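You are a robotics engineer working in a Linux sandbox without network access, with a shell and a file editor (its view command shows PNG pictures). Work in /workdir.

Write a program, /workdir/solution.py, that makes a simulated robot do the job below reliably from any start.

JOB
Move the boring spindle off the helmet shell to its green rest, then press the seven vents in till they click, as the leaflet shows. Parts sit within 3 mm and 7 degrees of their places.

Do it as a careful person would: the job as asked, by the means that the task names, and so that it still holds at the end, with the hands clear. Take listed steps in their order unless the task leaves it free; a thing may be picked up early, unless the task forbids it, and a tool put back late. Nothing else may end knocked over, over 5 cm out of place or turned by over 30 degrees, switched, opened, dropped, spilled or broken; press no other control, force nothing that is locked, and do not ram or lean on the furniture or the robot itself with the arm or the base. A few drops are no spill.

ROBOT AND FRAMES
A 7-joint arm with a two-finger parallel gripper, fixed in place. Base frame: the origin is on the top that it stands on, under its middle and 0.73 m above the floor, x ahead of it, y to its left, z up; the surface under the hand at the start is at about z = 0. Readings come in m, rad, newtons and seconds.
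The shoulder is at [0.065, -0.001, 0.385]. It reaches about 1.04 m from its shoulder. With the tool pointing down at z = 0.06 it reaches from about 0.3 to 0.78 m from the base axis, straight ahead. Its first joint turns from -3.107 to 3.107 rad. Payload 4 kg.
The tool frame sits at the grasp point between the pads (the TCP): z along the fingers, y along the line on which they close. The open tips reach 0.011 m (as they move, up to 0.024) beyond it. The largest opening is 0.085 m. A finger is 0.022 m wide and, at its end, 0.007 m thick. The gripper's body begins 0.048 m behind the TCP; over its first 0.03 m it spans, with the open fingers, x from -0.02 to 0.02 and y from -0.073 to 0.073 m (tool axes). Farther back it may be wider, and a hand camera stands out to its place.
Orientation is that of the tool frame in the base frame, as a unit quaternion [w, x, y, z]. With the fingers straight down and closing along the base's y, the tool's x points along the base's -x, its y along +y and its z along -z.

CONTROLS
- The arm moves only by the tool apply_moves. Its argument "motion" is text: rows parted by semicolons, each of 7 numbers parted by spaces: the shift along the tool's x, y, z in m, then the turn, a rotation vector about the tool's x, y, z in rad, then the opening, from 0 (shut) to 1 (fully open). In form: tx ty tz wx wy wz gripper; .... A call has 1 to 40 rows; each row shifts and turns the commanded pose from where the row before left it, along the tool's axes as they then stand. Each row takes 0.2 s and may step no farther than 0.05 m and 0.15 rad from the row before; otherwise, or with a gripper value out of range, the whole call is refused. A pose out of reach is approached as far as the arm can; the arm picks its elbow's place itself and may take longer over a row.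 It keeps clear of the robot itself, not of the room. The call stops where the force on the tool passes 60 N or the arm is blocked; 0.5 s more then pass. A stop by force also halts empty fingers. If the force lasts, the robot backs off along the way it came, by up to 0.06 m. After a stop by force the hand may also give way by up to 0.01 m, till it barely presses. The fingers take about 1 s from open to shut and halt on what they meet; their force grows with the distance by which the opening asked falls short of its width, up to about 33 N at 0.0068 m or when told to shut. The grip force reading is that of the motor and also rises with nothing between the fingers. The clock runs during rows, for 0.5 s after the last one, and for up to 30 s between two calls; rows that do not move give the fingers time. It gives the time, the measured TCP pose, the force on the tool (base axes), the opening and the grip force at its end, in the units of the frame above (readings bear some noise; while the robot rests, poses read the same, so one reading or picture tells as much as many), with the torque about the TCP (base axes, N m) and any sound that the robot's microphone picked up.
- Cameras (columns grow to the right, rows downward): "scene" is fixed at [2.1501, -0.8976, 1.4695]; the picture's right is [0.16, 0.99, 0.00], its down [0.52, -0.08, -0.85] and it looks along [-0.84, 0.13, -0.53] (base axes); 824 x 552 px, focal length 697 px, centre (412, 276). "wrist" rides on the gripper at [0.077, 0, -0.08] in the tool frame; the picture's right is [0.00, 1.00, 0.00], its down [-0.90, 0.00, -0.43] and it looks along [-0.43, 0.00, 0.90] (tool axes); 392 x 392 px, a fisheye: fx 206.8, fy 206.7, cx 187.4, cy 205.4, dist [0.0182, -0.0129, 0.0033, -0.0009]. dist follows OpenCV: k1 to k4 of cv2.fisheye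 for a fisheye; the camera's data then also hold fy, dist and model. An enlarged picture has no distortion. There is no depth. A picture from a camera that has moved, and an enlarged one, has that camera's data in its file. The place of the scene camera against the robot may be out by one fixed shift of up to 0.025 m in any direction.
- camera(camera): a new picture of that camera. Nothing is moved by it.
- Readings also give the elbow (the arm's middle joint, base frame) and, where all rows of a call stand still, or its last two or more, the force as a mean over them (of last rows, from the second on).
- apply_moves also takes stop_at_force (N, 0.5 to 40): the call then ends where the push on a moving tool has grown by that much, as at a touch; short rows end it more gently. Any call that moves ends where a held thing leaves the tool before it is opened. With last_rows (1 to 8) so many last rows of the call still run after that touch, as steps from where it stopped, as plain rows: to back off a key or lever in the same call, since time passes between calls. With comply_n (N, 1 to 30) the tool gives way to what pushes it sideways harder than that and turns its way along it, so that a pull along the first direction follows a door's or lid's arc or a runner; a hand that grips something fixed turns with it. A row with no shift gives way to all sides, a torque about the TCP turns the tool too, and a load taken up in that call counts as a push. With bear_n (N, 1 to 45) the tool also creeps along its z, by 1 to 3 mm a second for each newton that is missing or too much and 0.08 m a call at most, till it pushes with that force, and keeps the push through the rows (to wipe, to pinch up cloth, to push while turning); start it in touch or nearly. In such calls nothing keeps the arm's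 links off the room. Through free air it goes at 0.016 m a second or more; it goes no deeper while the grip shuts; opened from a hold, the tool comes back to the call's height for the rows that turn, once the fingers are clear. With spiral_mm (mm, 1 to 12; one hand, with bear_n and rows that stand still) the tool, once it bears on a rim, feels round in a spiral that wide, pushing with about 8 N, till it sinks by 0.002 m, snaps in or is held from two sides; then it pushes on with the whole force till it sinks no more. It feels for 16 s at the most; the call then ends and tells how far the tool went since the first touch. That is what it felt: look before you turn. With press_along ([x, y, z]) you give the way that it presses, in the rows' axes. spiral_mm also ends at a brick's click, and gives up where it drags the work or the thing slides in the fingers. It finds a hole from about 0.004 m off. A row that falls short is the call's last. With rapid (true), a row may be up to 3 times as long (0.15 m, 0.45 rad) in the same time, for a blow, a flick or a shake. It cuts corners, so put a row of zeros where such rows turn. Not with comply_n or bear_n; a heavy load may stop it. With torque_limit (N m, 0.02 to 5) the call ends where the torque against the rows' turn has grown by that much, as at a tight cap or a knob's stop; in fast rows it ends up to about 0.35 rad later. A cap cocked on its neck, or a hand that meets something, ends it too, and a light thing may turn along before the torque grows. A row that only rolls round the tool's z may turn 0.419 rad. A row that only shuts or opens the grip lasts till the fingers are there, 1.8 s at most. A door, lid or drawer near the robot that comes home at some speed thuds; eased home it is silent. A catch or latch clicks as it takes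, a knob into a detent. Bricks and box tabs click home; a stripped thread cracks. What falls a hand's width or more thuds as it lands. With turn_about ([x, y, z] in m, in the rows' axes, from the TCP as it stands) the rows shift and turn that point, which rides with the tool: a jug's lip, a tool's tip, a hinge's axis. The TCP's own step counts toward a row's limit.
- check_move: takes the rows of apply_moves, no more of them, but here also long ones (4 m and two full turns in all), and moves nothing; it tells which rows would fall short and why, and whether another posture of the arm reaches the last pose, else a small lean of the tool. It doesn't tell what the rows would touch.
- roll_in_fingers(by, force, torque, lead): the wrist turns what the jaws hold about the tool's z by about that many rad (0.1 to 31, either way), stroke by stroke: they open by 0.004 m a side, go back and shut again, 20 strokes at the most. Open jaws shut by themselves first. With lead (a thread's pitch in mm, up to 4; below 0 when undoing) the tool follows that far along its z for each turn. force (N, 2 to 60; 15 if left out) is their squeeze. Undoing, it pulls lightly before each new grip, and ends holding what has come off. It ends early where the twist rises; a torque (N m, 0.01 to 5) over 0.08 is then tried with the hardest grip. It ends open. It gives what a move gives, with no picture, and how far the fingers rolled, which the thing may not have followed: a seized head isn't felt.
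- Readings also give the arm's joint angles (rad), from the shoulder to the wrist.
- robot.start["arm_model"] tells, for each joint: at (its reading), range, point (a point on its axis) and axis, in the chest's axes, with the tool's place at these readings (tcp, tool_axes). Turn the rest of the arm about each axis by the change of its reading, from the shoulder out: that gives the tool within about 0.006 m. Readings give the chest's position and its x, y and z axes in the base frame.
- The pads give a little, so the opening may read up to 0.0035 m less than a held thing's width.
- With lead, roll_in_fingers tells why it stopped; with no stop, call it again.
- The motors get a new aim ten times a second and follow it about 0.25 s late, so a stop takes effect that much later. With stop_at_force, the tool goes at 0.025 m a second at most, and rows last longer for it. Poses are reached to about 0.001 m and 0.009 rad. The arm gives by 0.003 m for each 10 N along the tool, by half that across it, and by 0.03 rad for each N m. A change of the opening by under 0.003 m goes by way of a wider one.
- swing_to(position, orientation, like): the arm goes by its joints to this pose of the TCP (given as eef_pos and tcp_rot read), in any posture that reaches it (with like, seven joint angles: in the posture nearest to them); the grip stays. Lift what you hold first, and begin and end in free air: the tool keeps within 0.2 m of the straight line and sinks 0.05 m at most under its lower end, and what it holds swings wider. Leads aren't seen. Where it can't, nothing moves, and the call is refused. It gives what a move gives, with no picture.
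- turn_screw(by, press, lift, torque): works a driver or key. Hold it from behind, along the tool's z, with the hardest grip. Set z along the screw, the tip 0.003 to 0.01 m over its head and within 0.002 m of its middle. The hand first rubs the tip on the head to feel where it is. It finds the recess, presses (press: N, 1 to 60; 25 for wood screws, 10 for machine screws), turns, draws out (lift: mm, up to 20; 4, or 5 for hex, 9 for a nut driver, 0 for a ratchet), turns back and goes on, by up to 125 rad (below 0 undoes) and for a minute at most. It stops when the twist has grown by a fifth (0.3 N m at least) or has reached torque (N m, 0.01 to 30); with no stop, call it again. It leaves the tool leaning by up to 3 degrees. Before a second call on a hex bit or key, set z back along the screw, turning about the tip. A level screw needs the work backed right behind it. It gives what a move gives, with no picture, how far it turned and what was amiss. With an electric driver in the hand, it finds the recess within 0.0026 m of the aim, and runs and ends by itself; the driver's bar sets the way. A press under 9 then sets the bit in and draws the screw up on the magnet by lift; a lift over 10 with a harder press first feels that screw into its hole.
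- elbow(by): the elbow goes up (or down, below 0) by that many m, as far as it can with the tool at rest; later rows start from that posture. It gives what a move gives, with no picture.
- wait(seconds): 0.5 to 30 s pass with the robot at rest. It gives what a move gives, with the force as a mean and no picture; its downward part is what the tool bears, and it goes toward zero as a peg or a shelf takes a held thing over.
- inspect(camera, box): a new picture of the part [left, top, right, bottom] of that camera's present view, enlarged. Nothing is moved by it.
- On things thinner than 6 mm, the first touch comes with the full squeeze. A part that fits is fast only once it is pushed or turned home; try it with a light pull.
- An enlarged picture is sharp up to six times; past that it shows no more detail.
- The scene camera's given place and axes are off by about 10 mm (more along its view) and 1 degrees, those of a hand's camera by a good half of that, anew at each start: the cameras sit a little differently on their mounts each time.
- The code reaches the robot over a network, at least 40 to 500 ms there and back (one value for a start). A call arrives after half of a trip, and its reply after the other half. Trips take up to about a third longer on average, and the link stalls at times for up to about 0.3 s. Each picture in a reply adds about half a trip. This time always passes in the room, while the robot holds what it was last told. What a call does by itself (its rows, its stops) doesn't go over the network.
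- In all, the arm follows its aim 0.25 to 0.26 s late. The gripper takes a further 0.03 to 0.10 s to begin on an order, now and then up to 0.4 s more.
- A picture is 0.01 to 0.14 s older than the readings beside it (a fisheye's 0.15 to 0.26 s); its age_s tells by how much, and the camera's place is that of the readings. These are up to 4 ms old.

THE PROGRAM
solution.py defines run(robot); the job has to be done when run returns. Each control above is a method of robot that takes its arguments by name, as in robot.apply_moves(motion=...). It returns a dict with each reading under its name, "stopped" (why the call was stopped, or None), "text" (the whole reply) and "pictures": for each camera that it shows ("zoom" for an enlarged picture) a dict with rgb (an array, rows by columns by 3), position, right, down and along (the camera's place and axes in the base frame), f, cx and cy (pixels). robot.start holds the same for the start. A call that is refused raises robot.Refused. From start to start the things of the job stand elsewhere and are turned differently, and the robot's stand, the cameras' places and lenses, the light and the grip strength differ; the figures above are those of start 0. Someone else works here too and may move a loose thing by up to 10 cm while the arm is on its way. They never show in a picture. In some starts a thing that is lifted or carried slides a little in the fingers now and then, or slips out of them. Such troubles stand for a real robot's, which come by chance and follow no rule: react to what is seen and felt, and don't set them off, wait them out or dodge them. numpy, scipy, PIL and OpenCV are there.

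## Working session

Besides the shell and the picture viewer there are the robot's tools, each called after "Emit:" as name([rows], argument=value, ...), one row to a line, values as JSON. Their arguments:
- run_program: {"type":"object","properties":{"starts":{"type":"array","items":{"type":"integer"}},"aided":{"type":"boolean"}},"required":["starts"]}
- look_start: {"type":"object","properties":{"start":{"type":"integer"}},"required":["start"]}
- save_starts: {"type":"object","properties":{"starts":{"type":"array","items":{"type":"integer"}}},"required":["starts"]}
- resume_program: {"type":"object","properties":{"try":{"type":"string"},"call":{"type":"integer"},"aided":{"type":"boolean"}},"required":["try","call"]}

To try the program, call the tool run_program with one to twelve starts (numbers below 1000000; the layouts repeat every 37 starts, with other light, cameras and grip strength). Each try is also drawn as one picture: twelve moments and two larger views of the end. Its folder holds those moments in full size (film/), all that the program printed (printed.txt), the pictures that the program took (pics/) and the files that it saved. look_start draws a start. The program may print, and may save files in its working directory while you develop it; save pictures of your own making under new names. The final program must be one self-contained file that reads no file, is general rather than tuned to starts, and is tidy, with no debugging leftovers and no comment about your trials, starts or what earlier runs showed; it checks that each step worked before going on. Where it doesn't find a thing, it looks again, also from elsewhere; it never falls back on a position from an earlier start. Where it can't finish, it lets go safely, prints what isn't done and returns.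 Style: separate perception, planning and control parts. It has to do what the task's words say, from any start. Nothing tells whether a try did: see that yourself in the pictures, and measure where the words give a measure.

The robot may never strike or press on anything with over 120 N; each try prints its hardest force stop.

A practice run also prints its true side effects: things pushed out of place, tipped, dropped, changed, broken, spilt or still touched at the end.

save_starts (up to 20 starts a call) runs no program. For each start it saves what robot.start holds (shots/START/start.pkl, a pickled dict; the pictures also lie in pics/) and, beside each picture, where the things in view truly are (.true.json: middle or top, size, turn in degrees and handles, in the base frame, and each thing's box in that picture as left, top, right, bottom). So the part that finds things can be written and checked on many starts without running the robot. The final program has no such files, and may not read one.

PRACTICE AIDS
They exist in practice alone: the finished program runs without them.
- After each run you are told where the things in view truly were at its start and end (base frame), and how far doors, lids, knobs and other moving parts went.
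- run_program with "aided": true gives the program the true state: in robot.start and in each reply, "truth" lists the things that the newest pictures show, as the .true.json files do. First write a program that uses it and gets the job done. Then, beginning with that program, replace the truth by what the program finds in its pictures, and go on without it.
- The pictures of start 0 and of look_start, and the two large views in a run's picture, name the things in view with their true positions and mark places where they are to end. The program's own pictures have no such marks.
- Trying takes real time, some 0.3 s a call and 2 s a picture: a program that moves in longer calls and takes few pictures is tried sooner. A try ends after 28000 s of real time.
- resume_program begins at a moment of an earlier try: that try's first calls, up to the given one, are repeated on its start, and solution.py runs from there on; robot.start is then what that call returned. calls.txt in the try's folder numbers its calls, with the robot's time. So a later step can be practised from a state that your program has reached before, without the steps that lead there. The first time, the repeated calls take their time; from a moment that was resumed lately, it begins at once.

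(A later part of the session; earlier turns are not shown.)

Emit:
run_program(starts=[8])

```text
start 8: the program ran to its end; ended at 374 s after 243 calls; force stops 0; side effects: none; picture: runs/010_start8/film.png
truly, at the start (base frame, m): boring spindle middle [0.453, 0.01, 0.242], turned -45.0 degrees; red vent middle [0.18, 0.082, 0.021], turned -72.0 degrees; blue vent middle [0.756, -0.18, 0.021], turned 81.0 degrees; yellow vent middle [0.254, 0.241, 0.021], turned -76.0 degrees; yellow vent middle [0.687, -0.3, 0.021], turned 90.0 degrees; blue vent middle [0.406, 0.235, 0.021], turned -58.0 degrees; red vent middle [0.393, -0.218, 0.011], turned 89.0 degrees; white vent middle [0.307, 0.262, 0.021], turned 20.0 degrees
truly, at the end (base frame, m): boring spindle middle [0.649, -0.065, 0.206], turned -43.0 degrees; red vent middle [0.514, -0.007, 0.169], turned -10.0 degrees; blue vent middle [0.417, -0.025, 0.168], turned 135.0 degrees; yellow vent middle [0.39, 0.027, 0.168], turned -71.0 degrees; yellow vent middle [0.436, 0.07, 0.168], turned 141.0 degrees; blue vent middle [0.49, 0.048, 0.168], turned -102.0 degrees; red vent middle [0.467, -0.046, 0.168], turned 53.0 degrees; white vent middle [0.453, 0.01, 0.183], turned -48.0 degrees; helmet shell jig middle [0.478, -0.014, 0.095], turned -45.0 degrees; shell vent kit board middle [0.462, -0.005, 0.011], turned -45.0 degrees
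 F [-0.7, -1.0, 0.7] w 0.0238 q [0.276, 0.962, -0.003, 1.234, 0.433, 1.517, 1.408] t 346.7 
   move [0.5212 0.0011 0.1928] miss [ 5.2232 -0.1635  9.2042] F [-0.6, -0.3, 1.4] w 0.0238 q [0.276, 0.962, -0.005, 1.239, 0.433, 1.511, 1.405] t 348.7 stopped in row 7: the force on the tool changed by as much as was asked; the commanded pose now lies on the row's line, as far along as the tool got
   spiral: time_s: 362.4 | eef_pos: [0.5268, -0.0033, 0.1942] | tcp_rot: [0.031, 0.568, 0.751, -0.334] | contact_force: [-0.1, 0.3, 1.3] | mean force: [4.5, -0.83, 6.23] | ft_torque: [-0.01, 0.01, -0.02] | gripper_width: 0.0238 | grip_force: 25.6 | joint angles: [0.271, 0.96, -0.01, 1.271, 0.45, 1.47, 1.391] | elbow: [0.396, 0.086, 0.6268] | joints allow a turn about the tool's z of: [5.585, -1.92] | the tool went since the first touch: [0.0005, -0.0041, -0.0075] | chest position: [-0.0001, -0.0, 0.3846] | chest axes: [[1.0, 0.0, 0.0], [0.0, 1.0, 0.0], [0.0, 0.0, 1.0]] | stopped in row 5: it sank and bears again, or is held from two sides; the commanded pose is now the measured one
   move [0.5264 0.0009 0.202 ] miss [ 0.4 -4.2 -7.8] F [-0.1, 0.3, 1.3] w 0.0238 q [0.271, 0.96, -0.01, 1.271, 0.45, 1.47, 1.391] t 362.4 stopped in row 5: it sank and bears again, or is held from two sides; the commanded pose is now the measured one
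   move [ 0.5209 -0.003   0.1836] miss [4.1963 0.2503 7.7526] F [3.7, 0.5, 14.4] w 0.0238 q [0.276, 0.958, -0.01, 1.285, 0.454, 1.456, 1.379] t 365.6   snap
pushed 0.0008036849145175982  snap
   move [ 0.5261 -0.0028  0.1931] miss [-1.0751  0.0578 -1.7452] F [4.1, 0.0, 10.7] w 0.0238 q [0.276, 0.958, -0.01, 1.285, 0.454, 1.454, 1.377] t 366.4 
   move [ 0.5261 -0.0028  0.1931] miss [-1.0751  0.1578 -1.8452] F [0.8, 0.3, 0.5] w 0.0363 q [0.276, 0.958, -0.01, 1.285, 0.454, 1.456, 1.377] t 368.0 
   move [ 0.5505 -0.0042  0.2368] miss [-3.7536 -0.8964 -7.6755] F [-0.8, -0.6, -0.6] w 0.0363 q [0.257, 0.946, -0.014, 1.162, 0.452, 1.571, 1.454] t 369.0 
   move [ 0.5467 -0.0051  0.2291] miss [ 0.1 -0.2  0. ] F [-0.3, 1.0, 0.3] w 0.0422 q [0.258, 0.948, -0.012, 1.162, 0.452, 1.571, 1.454] t 370.0 
SEAT 0.61 red [ 5.3156  1.0175 -0.6696] proud 0.001692354992248878 tilt 6.497051272760792 [0.0567 0.0321 0.1725] [0.4385 0.2355 0.8673]  snap
Done: the spindle is on its rest and the seven vents have clicked in.
   move [0.5633 0.0217 0.2679] miss [ 0.6827  0.4318 -0.6243] F [-0.4, 0.4, -0.2] w 0.0422 q [0.291, 0.958, -0.017, 1.0, 0.442, 1.719, 1.489] t 373.9
```

```bash
cd /workdir; ls; ls runs; ls runs/010_start8; wc -l src/*.py solution.py; wc runs/010_start8/printed.txt
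```

```text
pics
runs
shots
solution.py
src
start0
tools
view
002_start1
004_start0
005_start3
006_start8
007_start8
008_start8
009_start3
010_start8
calib.pkl
calls.txt
film
film.png
pics
printed.txt
solution.py
   195 src/00_head.py
   130 src/10_cam.py
   109 src/11_calib.py
   189 src/12_vent.py
   403 src/20_plan.py
   118 src/30_control.py
   413 src/40_job.py
  1563 solution.py
  3120 total
  285  5743 35839 runs/010_start8/printed.txt
```

```bash
cd /workdir; cat src/00_head.py src/10_cam.py
```

```text
"""Vented helmet shell: park the boring spindle on its rest, then press the seven vents in.

Sections: geometry, drawings, perception, planning, control, the job.
Lengths are in m and angles in rad; coordinates are the base frame's unless named otherwise.
"""
from dataclasses import dataclass, replace
from itertools import islice

import cv2
import numpy as np
from scipy.ndimage import map_coordinates, maximum_filter
from scipy.optimize import least_squares, minimize
from scipy.sparse.csgraph import dijkstra
from scipy.spatial.transform import Rotation

# ======================================================================================
# Geometry
# ======================================================================================

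EX, EY, UP = np.eye(3)


def dot(a, b):
    return np.einsum("...i,...i->...", a, b)


def norm(v):
    return np.sqrt(dot(v, v))


def unit(v):
    v = np.asarray(v, float)
    return v / np.maximum(norm(v), 1e-12)[..., None]


def angle(a, b):
    return np.arccos(np.clip(dot(unit(a), unit(b)), -1, 1))


def wrap(angles):
    return (angles + np.pi) % (2 * np.pi) - np.pi


def turn(vectors):
    """Rotation matrices of rotation vectors."""
    vectors = np.asarray(vectors, float)
    return Rotation.from_rotvec(vectors.reshape(-1, 3)).as_matrix().reshape(*vectors.shape, 3)


def turn_about(axis, angles):
    return turn(np.multiply.outer(angles, axis))


def turn_onto(a, b):
    """The least rotation that takes direction a onto direction b."""
    axis = np.cross(a, b)
    return turn((unit(axis) if norm(axis) > 1e-9 else across(a)[0]) * angle(a, b))


def across(axis):
    """Two unit vectors square to the axis and to each other; the first one is level."""
    first = unit(np.cross(UP, axis)) if norm(axis[:2]) > 1e-6 else EY
    return first, np.cross(axis, first)


def circle(count):
    return np.linspace(0, 2 * np.pi, count, endpoint=False)


def spokes(axis, count):
    a, b = across(axis)
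    return np.outer(np.cos(circle(count)), a) + np.outer(np.sin(circle(count)), b)


def grid(*axes):
    return np.stack(np.meshgrid(*axes, indexing="ij"), -1).reshape(-1, len(axes))


def steps(low, high, step):
    return np.arange(low, high + step / 2, step)


@dataclass(eq=False)
class Frame:
    """A place and three axes (the columns of R)."""
    p: np.ndarray
    R: np.ndarray

    def out(self, local):
        return self.p + np.asarray(local) @ self.R.T

    def local(self, points):
        return (points - self.p) @ self.R

    def shifted(self, by):
        return Frame(self.p + by, self.R)

    def backed(self, distance):
        return self.shifted(-distance * self.R[:, 2])


def level_frame(x, y, yaw):
    return Frame(np.array([x, y, 0.0]), turn(UP * yaw))


@dataclass(eq=False)
class Part:
    """A round thing. For a vent: the middle of its head, and its axis from stem to head."""
    centre: np.ndarray
    axis: np.ndarray
    colour: str = ""
    score: float = 0.0

    def within(self, frame):
        return replace(self, centre=frame.local(self.centre), axis=self.axis @ frame.R)

    def out_of(self, frame):
        return replace(self, centre=frame.out(self.centre), axis=frame.R @ self.axis)

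    def shifted(self, by):
        return replace(self, centre=self.centre + by)


# ======================================================================================
# Drawings
# ======================================================================================

# A vent's outline as (radius, height over the middle of its head), from stem to top.
VENT_PROFILE = np.array([(0.0064, -0.0155), (0.0078, -0.0141), (0.0078, -0.0065),
                         (0.012, -0.0065), (0.012, 0.0043), (0.0102, 0.0065)])
VENT_TARGET_RINGS = (0.00233, 0.00424, 0.0055)
HEAD_RADIUS, HEAD_HALF, STEM_RADIUS, STEM_LENGTH = 0.012, 0.0065, 0.0078, 0.009


def vent_height(axis):
    """How high the middle of a vent's head stands over its lowest point."""
    return np.max(VENT_PROFILE @ [norm(axis[:2]), -axis[2]])


# The jig's frame lies under the crown hole, with x towards the rest and y towards the leaflet.
# The collars are listed in the leaflet's order, each with the colour of its vent.
COLLARS = [Part(np.array(centre), unit(axis), colour) for colour, centre, axis in (
    ("white", (0.0, 0.0, 0.181), (0, 0, 1)),
    ("yellow", (-0.0535, -0.030, 0.167), (-0.42, -0.35, 1)),
    ("yellow", (-0.0535, 0.030, 0.167), (-0.42, 0.35, 1)),
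    ("blue", (-0.001, -0.050, 0.1675), (0, -0.66, 1)),
    ("blue", (-0.001, 0.050, 0.1675), (0, 0.66, 1)),
    ("red", (0.049, -0.029, 0.1675), (0.42, -0.37, 1)),
    ("red", (0.049, 0.029, 0.1675), (0.42, 0.37, 1)))]
COLLAR_RADIUS = 0.0134
RACKS = [grid([-0.2285], steps(-0.1106, 0.0994, 0.07), [0.022]),
         grid([0.2923], steps(-0.1053, 0.0347, 0.07), [0.022])]
RACK_HOLE_RADIUS = 0.0083
REST_TOP, REST_RADIUS, REST_DEPTH = np.array([0.1915, 0.0851, 0.146]), 0.024, 0.024
SHELL_CENTRE, SHELL_HALF = np.array([0, 0, 0.025]), np.array([0.145, 0.117, 0.155])
# Board, jig plate and racks as (x from, x to, y from, y to, top).
SLABS = np.array([(-0.364, 0.396, -0.164, 0.156, 0.010), (-0.163, 0.232, -0.129, 0.131, 0.020),
                  (-0.250, -0.207, -0.132, 0.121, 0.022), (0.271, 0.314, -0.127, 0.056, 0.022)])
CLAMPS = grid([-0.117, 0.111], [-0.097, 0.097], [0.03])
# Convex bodies as faces (outward normal, offset): the leaflet on its stand and the two walls.
SURROUNDINGS = [np.array([(1, 0, 0, -0.105), (0, -0.805, 0.593, -0.130), (0, 0, 1, 0.275)]),
                np.array([(1, 0, 0, -0.60)]), np.array([(0, -1, 0, -0.37)])]

# The spindle's heights are over the flange that it stands on.
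SPINDLE_TOP, SPINDLE_GRIP, SPINDLE_BIT, CAP_DEPTH = 0.138, 0.104, 0.017, 0.026
SPINDLE_WIDTH, CAP_WIDTH = 0.049, 0.044

# The robot: its links, its joint ranges, and the stand as a box and as upright cylinders
# (x, y, radius, from z, to z).
SHOULDER, UPPER_ARM, FOREARM, HAND_LENGTH = np.array([0.06, 0, 0.3848]), 0.4208, 0.3143, 0.3095
JOINT_LOW = np.array([-3.05, -2.19, -3.05, 0.04, -3.05, -2.04, -3.05])
JOINT_HIGH = np.array([3.05, 2.19, 3.05, 2.53, 3.05, 2.04, 3.05])
STAND_PLATE = np.array([(-0.10, -0.14, 0.07), (0.11, 0.21, 0.10)])
STAND_POSTS = [(0, 0, 0.11, -0.1, 0.07), (0.06, 0, 0.05, 0.1, 0.44),
               (-0.067, 0.167, 0.045, 0.1, 0.13), (-0.067, 0.167, 0.03, 0.1, 0.9),
               (-0.067, 0.167, 0.08, 0.86, 1.2)]
CAMERA = Frame(np.array([0.077, 0, -0.08]), np.c_[EY, unit([-0.9027, 0, -0.4302]),
                                                  unit([-0.4302, 0, 0.9027])])
TOOL_DOWN = np.diag([-1.0, 1.0, -1.0])
PAD_HALF, PAD_TIP, FULL_OPENING = 0.011, 0.024, 0.085


def hand_balls(opening):
    """The hand in the tool frame, as balls (x, y, z, radius) that include a small margin."""
    w = opening / 2
    pad = grid([-PAD_HALF, 0, PAD_HALF], [w, w + 0.007], [PAD_TIP], [0.001])
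    side = np.r_[pad, grid([-0.0075, 0.0075], [w + 0.0035], [0.016, 0.004], [0.0055]),
                 [(0, w + 0.007, 0.010, 0.009), (0, w + 0.009, -0.006, 0.013),
                  (0, w + 0.017, -0.027, 0.023), (0, 0.045, -0.055, 0.027),
                  (0, 0.043, -0.082, 0.028), (0, 0.015, -0.072, 0.03),
                  (-0.042, 0.012, -0.102, 0.03), (0.055, 0.028, -0.152, 0.034)]]
    middle = grid([0], [0], steps(-0.31, -0.11, 0.04), [0.052])
    return np.r_[side, side * [1, -1, 1, 1], middle, [(0.08, 0, -0.096, 0.036)]]


# ======================================================================================
# Perception
# ======================================================================================

class Picture:
    """An image with its camera. `mount` is the camera's error: a shift and a turn."""

    def __init__(self, data, mount=np.zeros(6)):
        self.data = data
        self.rgb = np.asarray(data["rgb"], np.float32)
        axes = Rotation.from_matrix(np.c_[data["right"], data["down"], data["along"]])
        self.given = Frame(np.array(data["position"], float), axes.as_matrix())
        self.camera = Frame(self.given.out(mount[:3]), self.given.R @ turn(mount[3:]))
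        self.focal = np.array([data["f"], data.get("fy", data["f"])])
        self.middle = np.array([data["cx"], data["cy"]]) - 0.5
        self.fisheye = data.get("model") == "fisheye"

    def _stretch(self, theta):
        return np.polyval(np.r_[self.data["dist"][::-1], 1], theta ** 2)

    def project(self, points):
        v = self.camera.local(points)
        if not self.fisheye:
            return v[..., :2] / np.maximum(v[..., 2:], 1e-6) * self.focal + self.middle
        theta = np.arctan2(norm(v[..., :2]), v[..., 2])
        return unit(v[..., :2]) * (theta * self._stretch(theta))[..., None] * self.focal + self.middle

    def rays(self, pixels):
        xy = (np.asarray(pixels, float) - self.middle) / self.focal
        if not self.fisheye:
            return unit(np.concatenate([xy, np.ones_like(xy[..., :1])], -1)) @ self.camera.R.T
        theta = norm(xy)
        for _ in range(6):
            theta = norm(xy) / self._stretch(theta)
        theta = theta[..., None]
        return np.concatenate([unit(xy) * np.sin(theta), np.cos(theta)], -1) @ self.camera.R.T

    def on_plane(self, pixels, height):
        rays = self.rays(pixels)
        return self.camera.p + rays * (height - self.camera.p[2]) / rays[..., 2:]

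    def pixel_size(self, points):
        return norm(points - self.camera.p) / self.focal[0]

    def shows(self, points, radius):
        """Whether things of that radius at the points lie wholly within the picture."""
        pixels, border = self.project(points), (radius / self.pixel_size(points))[..., None]
        size = np.array(self.rgb.shape[1::-1])
        return np.all((pixels > border) & (pixels < size - border), -1)

    def colours(self, points):
        """The colours seen at an (n, m, 3) array of points."""
        pixels = self.project(points).astype(np.float32)
        return cv2.remap(self.rgb, pixels, None, cv2.INTER_LINEAR, borderMode=cv2.BORDER_REPLICATE)

    def plane(self, centre, a, b, offsets):
        """The picture as painted on the plane through the centre; a runs along its rows."""
        return self.colours(centre + offsets[None, :, None] * a + offsets[:, None, None] * b)

    def patch(self, point, step, half):
        """A pinhole picture aimed at the point, with `step` m to a pixel there."""
        along = unit(point - self.camera.p)
        right = unit(np.cross(self.camera.R[:, 1], along))
        down = np.cross(along, right)
        fine = max(1, round(step / self.pixel_size(point)))
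        size = 2 * int(half / step)
        offsets = (np.arange(size * fine) + 0.5 - size * fine / 2) * step / fine
        rgb = cv2.resize(self.plane(point, right, down, offsets), (size, size),
                         interpolation=cv2.INTER_AREA)
        return Picture(dict(rgb=rgb, position=self.camera.p, right=right, down=down, along=along,
                            f=norm(point - self.camera.p) / step, cx=size / 2, cy=size / 2))


def sample(image, pixels):
    return map_coordinates(image, [pixels[..., 1], pixels[..., 0]], order=1, mode="nearest")


HUES = {"red": (0, 14), "orange": (21, 11), "yellow": (50, 16), "green": (140, 30), "blue": (220, 28)}


def has_colour(rgb, name):
    hue, saturation, value = np.moveaxis(cv2.cvtColor(rgb / 255, cv2.COLOR_RGB2HSV), -1, 0)
    if name == "white":
        return (saturation < 0.3) & (value > 0.15)
    middle, width = HUES[name]
    return (np.abs((hue - middle + 180) % 360 - 180) < width) & (saturation > 0.35) & (value > 0.12)


def blobs(picture, colour, height, width):
    """Patches of a colour that could be a thing of that width and height: (place, misfit)."""
    mask = cv2.morphologyEx(has_colour(picture.rgb, colour).astype(np.uint8), cv2.MORPH_OPEN,
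                            np.ones((3, 3), np.uint8))
    _, _, stats, centres = cv2.connectedComponentsWithStats(mask)
    found = []
    for area, centre in zip(stats[1:, cv2.CC_STAT_AREA], centres[1:]):
        place = picture.on_plane(centre, height)
        misfit = abs(np.log(np.sqrt(area) * picture.pixel_size(place) / width))
        if picture.rays(centre)[2] < -0.1 and misfit < 0.6:
            found.append((place, misfit))
    return found


def find_jig(picture):
    """The jig's frame, roughly, from the spindle's orange cap and the green rest; or None."""
    cap_height = COLLARS[0].centre[2] + SPINDLE_TOP - CAP_DEPTH / 2
    best, least = None, np.inf
    for cap, cap_misfit in blobs(picture, "orange", cap_height, CAP_WIDTH):
        for rest, rest_misfit in blobs(picture, "green", REST_TOP[2] - REST_DEPTH / 3, 0.04):
            span = (rest - cap)[:2]
            stretch = abs(norm(span) - norm(REST_TOP[:2]))
            misfit = cap_misfit + rest_misfit + stretch / 0.03
            if stretch < 0.035 and misfit < least:
                yaw = np.arctan2(span[1], span[0]) - np.arctan2(REST_TOP[1], REST_TOP[0])
                best, least = level_frame(cap[0], cap[1], yaw), misfit
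    return best


def find_cap(picture, top):
    """The frame of the spindle's square top, seen from above near that point; or None."""
    offsets = steps(-0.06, 0.06, 0.0004)
    mask = has_colour(picture.plane(top, EX, EY, offsets), "orange").astype(np.uint8)
    mask = cv2.morphologyEx(mask, cv2.MORPH_OPEN, np.ones((9, 9), np.uint8))
    for contour in cv2.findContours(mask, cv2.RETR_EXTERNAL, cv2.CHAIN_APPROX_NONE)[0]:
        (u, v), sides, degrees = cv2.minAreaRect(contour)
        if np.all(np.abs(np.array(sides) * 0.0004 - CAP_WIDTH) < 0.005):
            place = top + np.array([u * 0.0004 + offsets[0], v * 0.0004 + offsets[0], 0])
            return Frame(place, turn(UP * np.radians(degrees)))
    return None
```

```bash
cd /workdir; cat src/11_calib.py src/12_vent.py
```

```text
@dataclass
class Survey:
    """What is known of the fixed things: the jig's frame, the camera's mounting error, and how
    far the two racks and the rest stand from their drawn places."""
    jig: Frame
    mount: np.ndarray
    offsets: np.ndarray

    def discs(self):
        """The round marks that the camera is calibrated on, and their radii."""
        marks = [(collar, COLLAR_RADIUS) for collar in COLLARS[1:]]
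        for holes, offset in zip(RACKS, self.offsets):
            marks += [(Part(hole + [*offset, 0], UP), RACK_HOLE_RADIUS) for hole in holes]
        marks.append((Part(REST_TOP + [*self.offsets[2], 0], UP, "rest"), REST_RADIUS))
        return [(mark.out_of(self.jig), radius) for mark, radius in marks]

    def rest(self):
        return self.discs()[-1][0].centre


def sight_disc(picture, disc, radius, reach):
    """The pixel of the middle of a dark or green disc that is within `reach` of its place."""
    step, band = 0.0004, np.clip(reach / 5, 0.001, 0.003)
    a, b = across(disc.axis)
    n, m = int(reach / step), int((radius + 2 * band) / step)
    rgb = np.log(picture.plane(disc.centre, a, b, np.arange(-n - m, n + m + 1) * step) + 20)
    shade = rgb[..., 0] - rgb[..., 1] if disc.colour == "rest" else rgb.mean(-1)
    offsets = np.arange(-m, m + 1) * step
    beyond = (np.hypot(*np.meshgrid(offsets, offsets)) - radius) / band
    kernel = beyond * np.exp(-beyond ** 2)
    kernel /= np.where(kernel > 0, kernel[kernel > 0].sum(), -kernel[kernel < 0].sum())
    contrast = cv2.matchTemplate(shade, kernel.astype(np.float32), cv2.TM_CCORR)
    _, top, _, (u, v) = cv2.minMaxLoc(contrast)
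    if top < 0.12 or not (0 < u < 2 * n and 0 < v < 2 * n):
        return None
    du, dv = ((high - low) / (2 * (2 * top - low - high) + 1e-9) for low, high in
              (contrast[v, [u - 1, u + 1]], contrast[[v - 1, v + 1], u]))
    return picture.project(disc.centre + step * ((u - n + du) * a + (v - n + dv) * b))


def adjust(survey, views, reach, tolerance):
    """Sight the discs in the views (picture data, which discs are unhidden in it) and fit the
    survey to them. Returns the new survey and the misses of the sightings."""
    sightings = []
    for data, unhidden in views:
        picture = Picture(data, survey.mount)
        for index, (disc, radius) in enumerate(survey.discs()):
            facing = angle(disc.axis, picture.camera.p - disc.centre) < 0.85
            if unhidden[index] and facing and picture.shows(disc.centre, radius + 0.004):
                pixel = sight_disc(picture, disc, radius, reach)
                if pixel is not None:
                    sightings.append((index, picture.given.p, picture.given.R,
                                      picture.rays(pixel) @ picture.camera.R))
    if len(sightings) < 12:
        return survey, np.full(1, np.inf)
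    index, eyes, axes, rays = (np.array(column) for column in zip(*sightings))

    def unpack(x):
        return Survey(Frame(survey.jig.p + [*x[:2], 0], turn(UP * x[2]) @ survey.jig.R),
                      x[3:9], x[9:].reshape(3, 2))

    def misses(x):
        guess = unpack(x)
        points = np.array([disc.centre for disc, _ in guess.discs()])[index]
        seen = np.einsum("ni,nij->nj", points - eyes, axes) - guess.mount[:3]
        return np.cross(seen @ turn(guess.mount[3:]), rays)

    spread = np.r_[[0.008] * 3, [0.015] * 3, [0.002] * 6]
    fit = least_squares(lambda x: np.r_[misses(x).ravel() / tolerance, 0.3 * x[3:] / spread],
                        np.r_[0, 0, 0, survey.mount, survey.offsets.ravel()],
                        loss="cauchy", x_scale=0.01)
    return unpack(fit.x), norm(misses(fit.x))


def calibrate(survey, views):
    for reach, tolerance in ((0.024, 0.004), (0.010, 0.0015), (0.004, 0.0005), (0.003, 0.0004)):
        survey, misses = adjust(survey, views, reach, tolerance)
    return survey, misses


class GripWatch:
    """Follows the spindle's front face in the fingers, from its look when it was gripped."""

    def __init__(self, picture, tool):
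        points = grid([SPINDLE_WIDTH / 2], steps(-0.021, 0.021, 0.001), steps(-0.02, 0.055, 0.001))
        self.points = points.reshape(43, -1, 3)
        self.first = self._face(picture, tool, 0.0)

    def _face(self, picture, frame, blur):
        face = np.log(picture.colours(frame.out(self.points)) + 20)
        face = cv2.GaussianBlur(face, (0, 0), 0.7 + blur) - cv2.GaussianBlur(face, (0, 0), 10)
        return unit(face.ravel())

    def slip(self, picture, tool):
        """Where the spindle's grip point now is in the tool frame, and how sure that is."""
        def moved(x):
            return Frame(np.array([x[0], 0, x[1]]) * 0.001, turn(EY * x[2] * 0.02))

        def unlikeness(x):
            frame = moved(x)
            return -self.first @ self._face(picture, Frame(tool.out(frame.p), tool.R @ frame.R), 0.0)

        guesses = sorted(grid(steps(-4, 4, 4), steps(-3, 30, 3), steps(-8, 8, 4)), key=unlikeness)
        best = min((minimize(unlikeness, x, method="Nelder-Mead",
                             options=dict(initial_simplex=x + np.eye(4, 3), xatol=0.03))
                    for x in guesses[:4]), key=lambda fit: fit.fun)
        return moved(best.x), -best.fun


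def hidden_by_cylinder(points, eye, radius, low, high):
    """Whether a cylinder on the z axis lies between the points and the eye."""
    ray = eye - points
    rise = np.where(np.abs(ray[:, 2]) < 1e-9, 1e-9, ray[:, 2])
    t0, t1 = np.sort([(low - points[:, 2]) / rise, (high - points[:, 2]) / rise], axis=0)
    t0 = np.maximum(t0, 0)
    t = np.clip(-dot(points[:, :2], ray[:, :2]) / (dot(ray[:, :2], ray[:, :2]) + 1e-12), t0, t1)
    return (t1 > t0) & (norm(points[:, :2] + ray[:, :2] * t[:, None]) < radius)


def vent_outline():
    """Points on the vent's circular edges in its own frame: their tangents, the normals of
    the two faces that meet there, and how clearly each edge shows."""
    profile = np.r_[[(0, VENT_PROFILE[0, 1])], VENT_PROFILE, [(0, HEAD_HALF)]]
    faces = unit(np.diff(profile, axis=0))[:, ::-1] * [1, -1]
    edges = [(*corner, faces[i], faces[i + 1], 1.0) for i, corner in enumerate(VENT_PROFILE)]
    edges[2] = (*VENT_PROFILE[2], faces[3], faces[3], 0.3)
    edges += [(r, HEAD_HALF, faces[-1], faces[-1], 1.0) for r in VENT_TARGET_RINGS]
    parts = []
    for r, h, face_a, face_b, weight in edges:
        out = spokes(UP, int(r * 5000))
        parts.append((out * r + UP * h, np.cross(UP, out), out * face_a[0] + UP * face_a[1],
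                      out * face_b[0] + UP * face_b[1], np.full(len(out), weight)))
    return [np.concatenate(column) for column in zip(*parts)]


VENT_OUTLINE = vent_outline()


def vent_edges(vent, eye):
    """Points, tangents and weights of the edges of a vent that are seen from the eye."""
    frame = Frame(vent.centre, np.c_[(*across(vent.axis), vent.axis)])
    eye = frame.local(eye)
    points, tangents, face_a, face_b, weights = VENT_OUTLINE
    sight = unit(eye - points)
    seen = np.maximum(dot(sight, face_a), dot(sight, face_b)) > 0.03
    points, tangents, weights = points[seen], tangents[seen], weights[seen]
    for (radius, low), (_, high) in (VENT_PROFILE[1:3], VENT_PROFILE[3:5]):
        if norm(eye[:2]) > 2 * radius:
            graze = np.arccos(radius / norm(eye[:2]))
            for bearing in np.arctan2(eye[1], eye[0]) + np.array([graze, -graze]):
                side = grid([radius * np.cos(bearing)], [radius * np.sin(bearing)],
                            np.linspace(low, high, 10)[1:-1])
                points, tangents = np.r_[points, side], np.r_[tangents, np.tile(UP, (8, 1))]
                weights = np.r_[weights, np.ones(8)]
    on_stem = (norm(points[:, :2]) < STEM_RADIUS + 1e-4) & (points[:, 2] < 0)
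    seen = ~(on_stem & hidden_by_cylinder(points, eye, HEAD_RADIUS, 1e-4 - HEAD_HALF, 0.005))
    seen &= ~hidden_by_cylinder(points, eye, STEM_RADIUS - 2e-4, VENT_PROFILE[1, 1], -HEAD_HALF)
    return frame.out(points[seen]), tangents[seen] @ frame.R.T, weights[seen]


class EdgeMap:
    """The strength and direction of the colour edges of a patch."""

    def __init__(self, patch, blur, spread):
        self.patch = patch
        image = cv2.GaussianBlur(np.log(patch.rgb + 30), (0, 0), blur)
        gx, gy = (cv2.Sobel(image, cv2.CV_32F, *order, scale=0.125) for order in ((1, 0), (0, 1)))
        tensor = np.dstack([dot(gx, gx) - dot(gy, gy), 2 * dot(gx, gy), dot(gx, gx) + dot(gy, gy)])
        self.tensor = cv2.GaussianBlur(tensor, (0, 0), 0.5)
        floor = max(0.02 ** 2, 4 * np.median(self.tensor[..., 2]))
        self.direction = cv2.GaussianBlur(self.tensor[..., :2] / (self.tensor[..., 2:] + floor),
                                          (0, 0), spread)

    def outline(self, vent):
        """The vent's edges in the patch: points, pixels, normals, doubled normals, weights."""
        points, tangents, weights = vent_edges(vent, self.patch.camera.p)
        pixels = self.patch.project(points)
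        along = self.patch.project(points + tangents * 1e-4) - pixels
        normals = unit(along)[:, ::-1] * [1, -1]
        doubled = np.c_[normals[:, 0] ** 2 - normals[:, 1] ** 2, 2 * normals[:, 0] * normals[:, 1]]
        weights = weights * norm(along)
        return points, pixels, normals, doubled, weights / weights.sum()

    def score(self, vent):
        """From 0 (chance) to 1: how well the picture's edges follow the vent's, in the
        direction in which they do so least."""
        _, pixels, normals, doubled, weights = self.outline(vent)
        support = sum(sample(self.direction[..., k], pixels) * doubled[:, k] for k in (0, 1))
        shares = weights[:, None] * (normals @ spokes(UP, 12)[:6, :2].T) ** 4
        return float(np.min(support @ shares / shares.sum(0)))

    def slide(self, vent, reach):
        """The vent shifted across the view, by `reach` at most, to where it fits best."""
        _, pixels, _, doubled, weights = self.outline(vent)
        step = self.patch.pixel_size(vent.centre)
        n = int(reach / step)
        pixels = np.round(pixels).astype(int)
        low, size = pixels.min(0), np.ptp(pixels, axis=0) + 1
        template = np.zeros((size[1], size[0], 2), np.float32)
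        np.add.at(template, tuple((pixels - low).T[::-1]), doubled * weights[:, None])
        window = cv2.warpAffine(self.direction, np.c_[np.eye(2), n - low], size + 2 * n)
        _, score, _, peak = cv2.minMaxLoc(cv2.matchTemplate(window, template, cv2.TM_CCORR))
        shift = self.patch.camera.R[:, :2] @ (np.array(peak) - n) * step
        return replace(vent, centre=vent.centre + shift, score=score)

    def enclosure(self, step):
        """For each pixel, how fully edges surround it at about a vent's radius."""
        strength = np.sqrt(np.maximum(self.tensor[..., 2], 0))
        floor = max(0.012, 2.5 * np.median(strength))
        n, sides = int(0.017 / step), []
        for dx, dy, _ in spokes(UP, 12):
            energy = (self.tensor @ np.float32([dx * dx - dy * dy, 2 * dx * dy, 1])) / 2
            ray = np.zeros((2 * n + 1, 2 * n + 1), np.uint8)
            for distance in np.arange(0.0085 / step, n):
                ray[round(n + dy * distance), round(n + dx * distance)] = 1
            sides.append(cv2.dilate(energy / (energy + floor ** 2), ray, borderValue=0))
        return cv2.GaussianBlur(np.sort(sides, axis=0)[:4].mean(0), (0, 0), 0.0015 / step)

    def settle(self, vent, reaches):
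        """Draw the vent's edges onto the nearest ones of the picture."""
        ways = np.diag([0.001] * 3 + [0.1] * 3)
        for reach in reaches:
            points, pixels, normals, doubled, weights = self.outline(vent)
            offsets = np.linspace(-reach, reach, 21)
            line = pixels[:, None] + normals[:, None] * offsets[:, None]
            strength = sum(sample(self.tensor[..., k], line) * doubled[:, k, None] for k in (0, 1))
            strength = np.sqrt(np.maximum(strength, 0))
            peaks = (strength[:, 1:-1] >= strength[:, :-2]) & (strength[:, 1:-1] > strength[:, 2:])
            merit = peaks * np.sqrt(strength[:, 1:-1]) * np.exp(-(offsets[1:-1] / reach) ** 2)
            best, rows = merit.argmax(1) + 1, np.arange(len(pixels))
            before, top, after = (strength[rows, best + k] for k in (-1, 0, 1))
            found = peaks[rows, best - 1]
            bend = np.where(found, 2 * top - before - after, 1) + 1e-9
            miss = offsets[best] + 0.05 * reach * (after - before) / bend
            weights = weights * found * top ** 2 / (top ** 2 + 0.015 ** 2)
            moves = [way[:3] + np.cross(way[3:], points - vent.centre) for way in ways]
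            slopes = np.array([dot(self.patch.project(points + move * 1e-3) - pixels, normals)
                               for move in moves]).T * 1e3
            change = np.zeros(6)
            for _ in range(4):
                trust = weights / (1 + ((miss - slopes @ change) / (0.3 * reach)) ** 2)
                normal = slopes.T @ (slopes * trust[:, None]) + 0.002 * np.eye(6)
                change = np.linalg.solve(normal, slopes.T @ (miss * trust))
            change = change @ ways
            vent = replace(vent.shifted(change[:3]), axis=turn(change[3:]) @ vent.axis)
        return replace(vent, score=self.score(vent))


def fit_vent(picture, point, axes, reach):
    """The vent that fits the picture best, within `reach` of the point, starting from these axes."""
    coarse = EdgeMap(picture.patch(point, 0.0005, reach + 0.024), 0.8, 0.9)
    rivals = []
    for vent in sorted((coarse.slide(Part(point, axis), reach) for axis in axes),
                       key=lambda v: -v.score):
        if len(rivals) < 5 and all(angle(vent.axis, other.axis) > 0.3 for other in rivals):
            rivals.append(vent)
    step = np.clip(0.7 * picture.pixel_size(point), 0.00015, 0.0004)
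    reaches = np.array([1.2, 1.0, 0.8, 0.6, 0.5, 0.4, 0.4]) * 1e-3 / step
    best = max((EdgeMap(picture.patch(vent.centre, step, 0.025), 1.0, 0.6).settle(vent, reaches)
                for vent in rivals), key=lambda v: v.score)
    return replace(best, colour=vent_colour(picture, best))


def vent_colour(picture, vent):
    sight = unit(vent.centre - picture.camera.p)
    rgb = picture.colours(vent.centre + np.multiply.outer(steps(0.003, 0.009, 0.002), spokes(sight, 16)))
    shares = {colour: has_colour(rgb, colour).mean() for colour in ("white", "yellow", "blue", "red")}
    colour = max(shares, key=shares.get)
    return colour if shares[colour] > 0.5 else ""


ALL_AXES = np.concatenate([[UP, -UP]] + [np.sin(t) * spokes(UP, int(16 * np.sin(t))) + np.cos(t) * UP
                                         for t in np.linspace(0, np.pi, 9)[1:-1]])
SURE, LIKELY = 0.5, 0.3


def find_vents(picture, cells, holes):
    """What may be vents at the cells (places where a vent's head could be), best first.
    Empty rack holes, which look much like a stem, are left out."""
    step, middle = 0.0008, cells.mean(0)
    patch = picture.patch(middle, step, norm(cells - middle).max() + 0.04)
    enclosure = EdgeMap(patch, 0.8, 0.9).enclosure(step)
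    peaks = np.argwhere((enclosure == maximum_filter(enclosure, 25)) & (enclosure > 0.6))
    inside, outside = (np.median(picture.colours(holes[:, None] + r * spokes(UP, 12)).max(-1), 1)
                       for r in (0.005, 0.016))
    empty = patch.project(holes[inside < 0.55 * outside])
    cell_pixels, found = patch.project(cells), []
    for row, column in sorted(peaks.tolist(), key=lambda peak: -enclosure[tuple(peak)]):
        cell = cells[norm(cell_pixels - (column, row)).argmin()]
        point = patch.on_plane((column, row), cell[2])
        if norm(point - cell) < 0.02 and picture.shows(point, 0.012) and len(found) < 8:
            vent = fit_vent(picture, point, ALL_AXES, 0.007)
            hole = vent.colour == "white" and any(norm(empty - patch.project(vent.centre)) < 0.012 / step)
            if vent.colour and vent.score > LIKELY and not hole:
                found.append(vent)
    return sorted(found, key=lambda v: -v.score)
```

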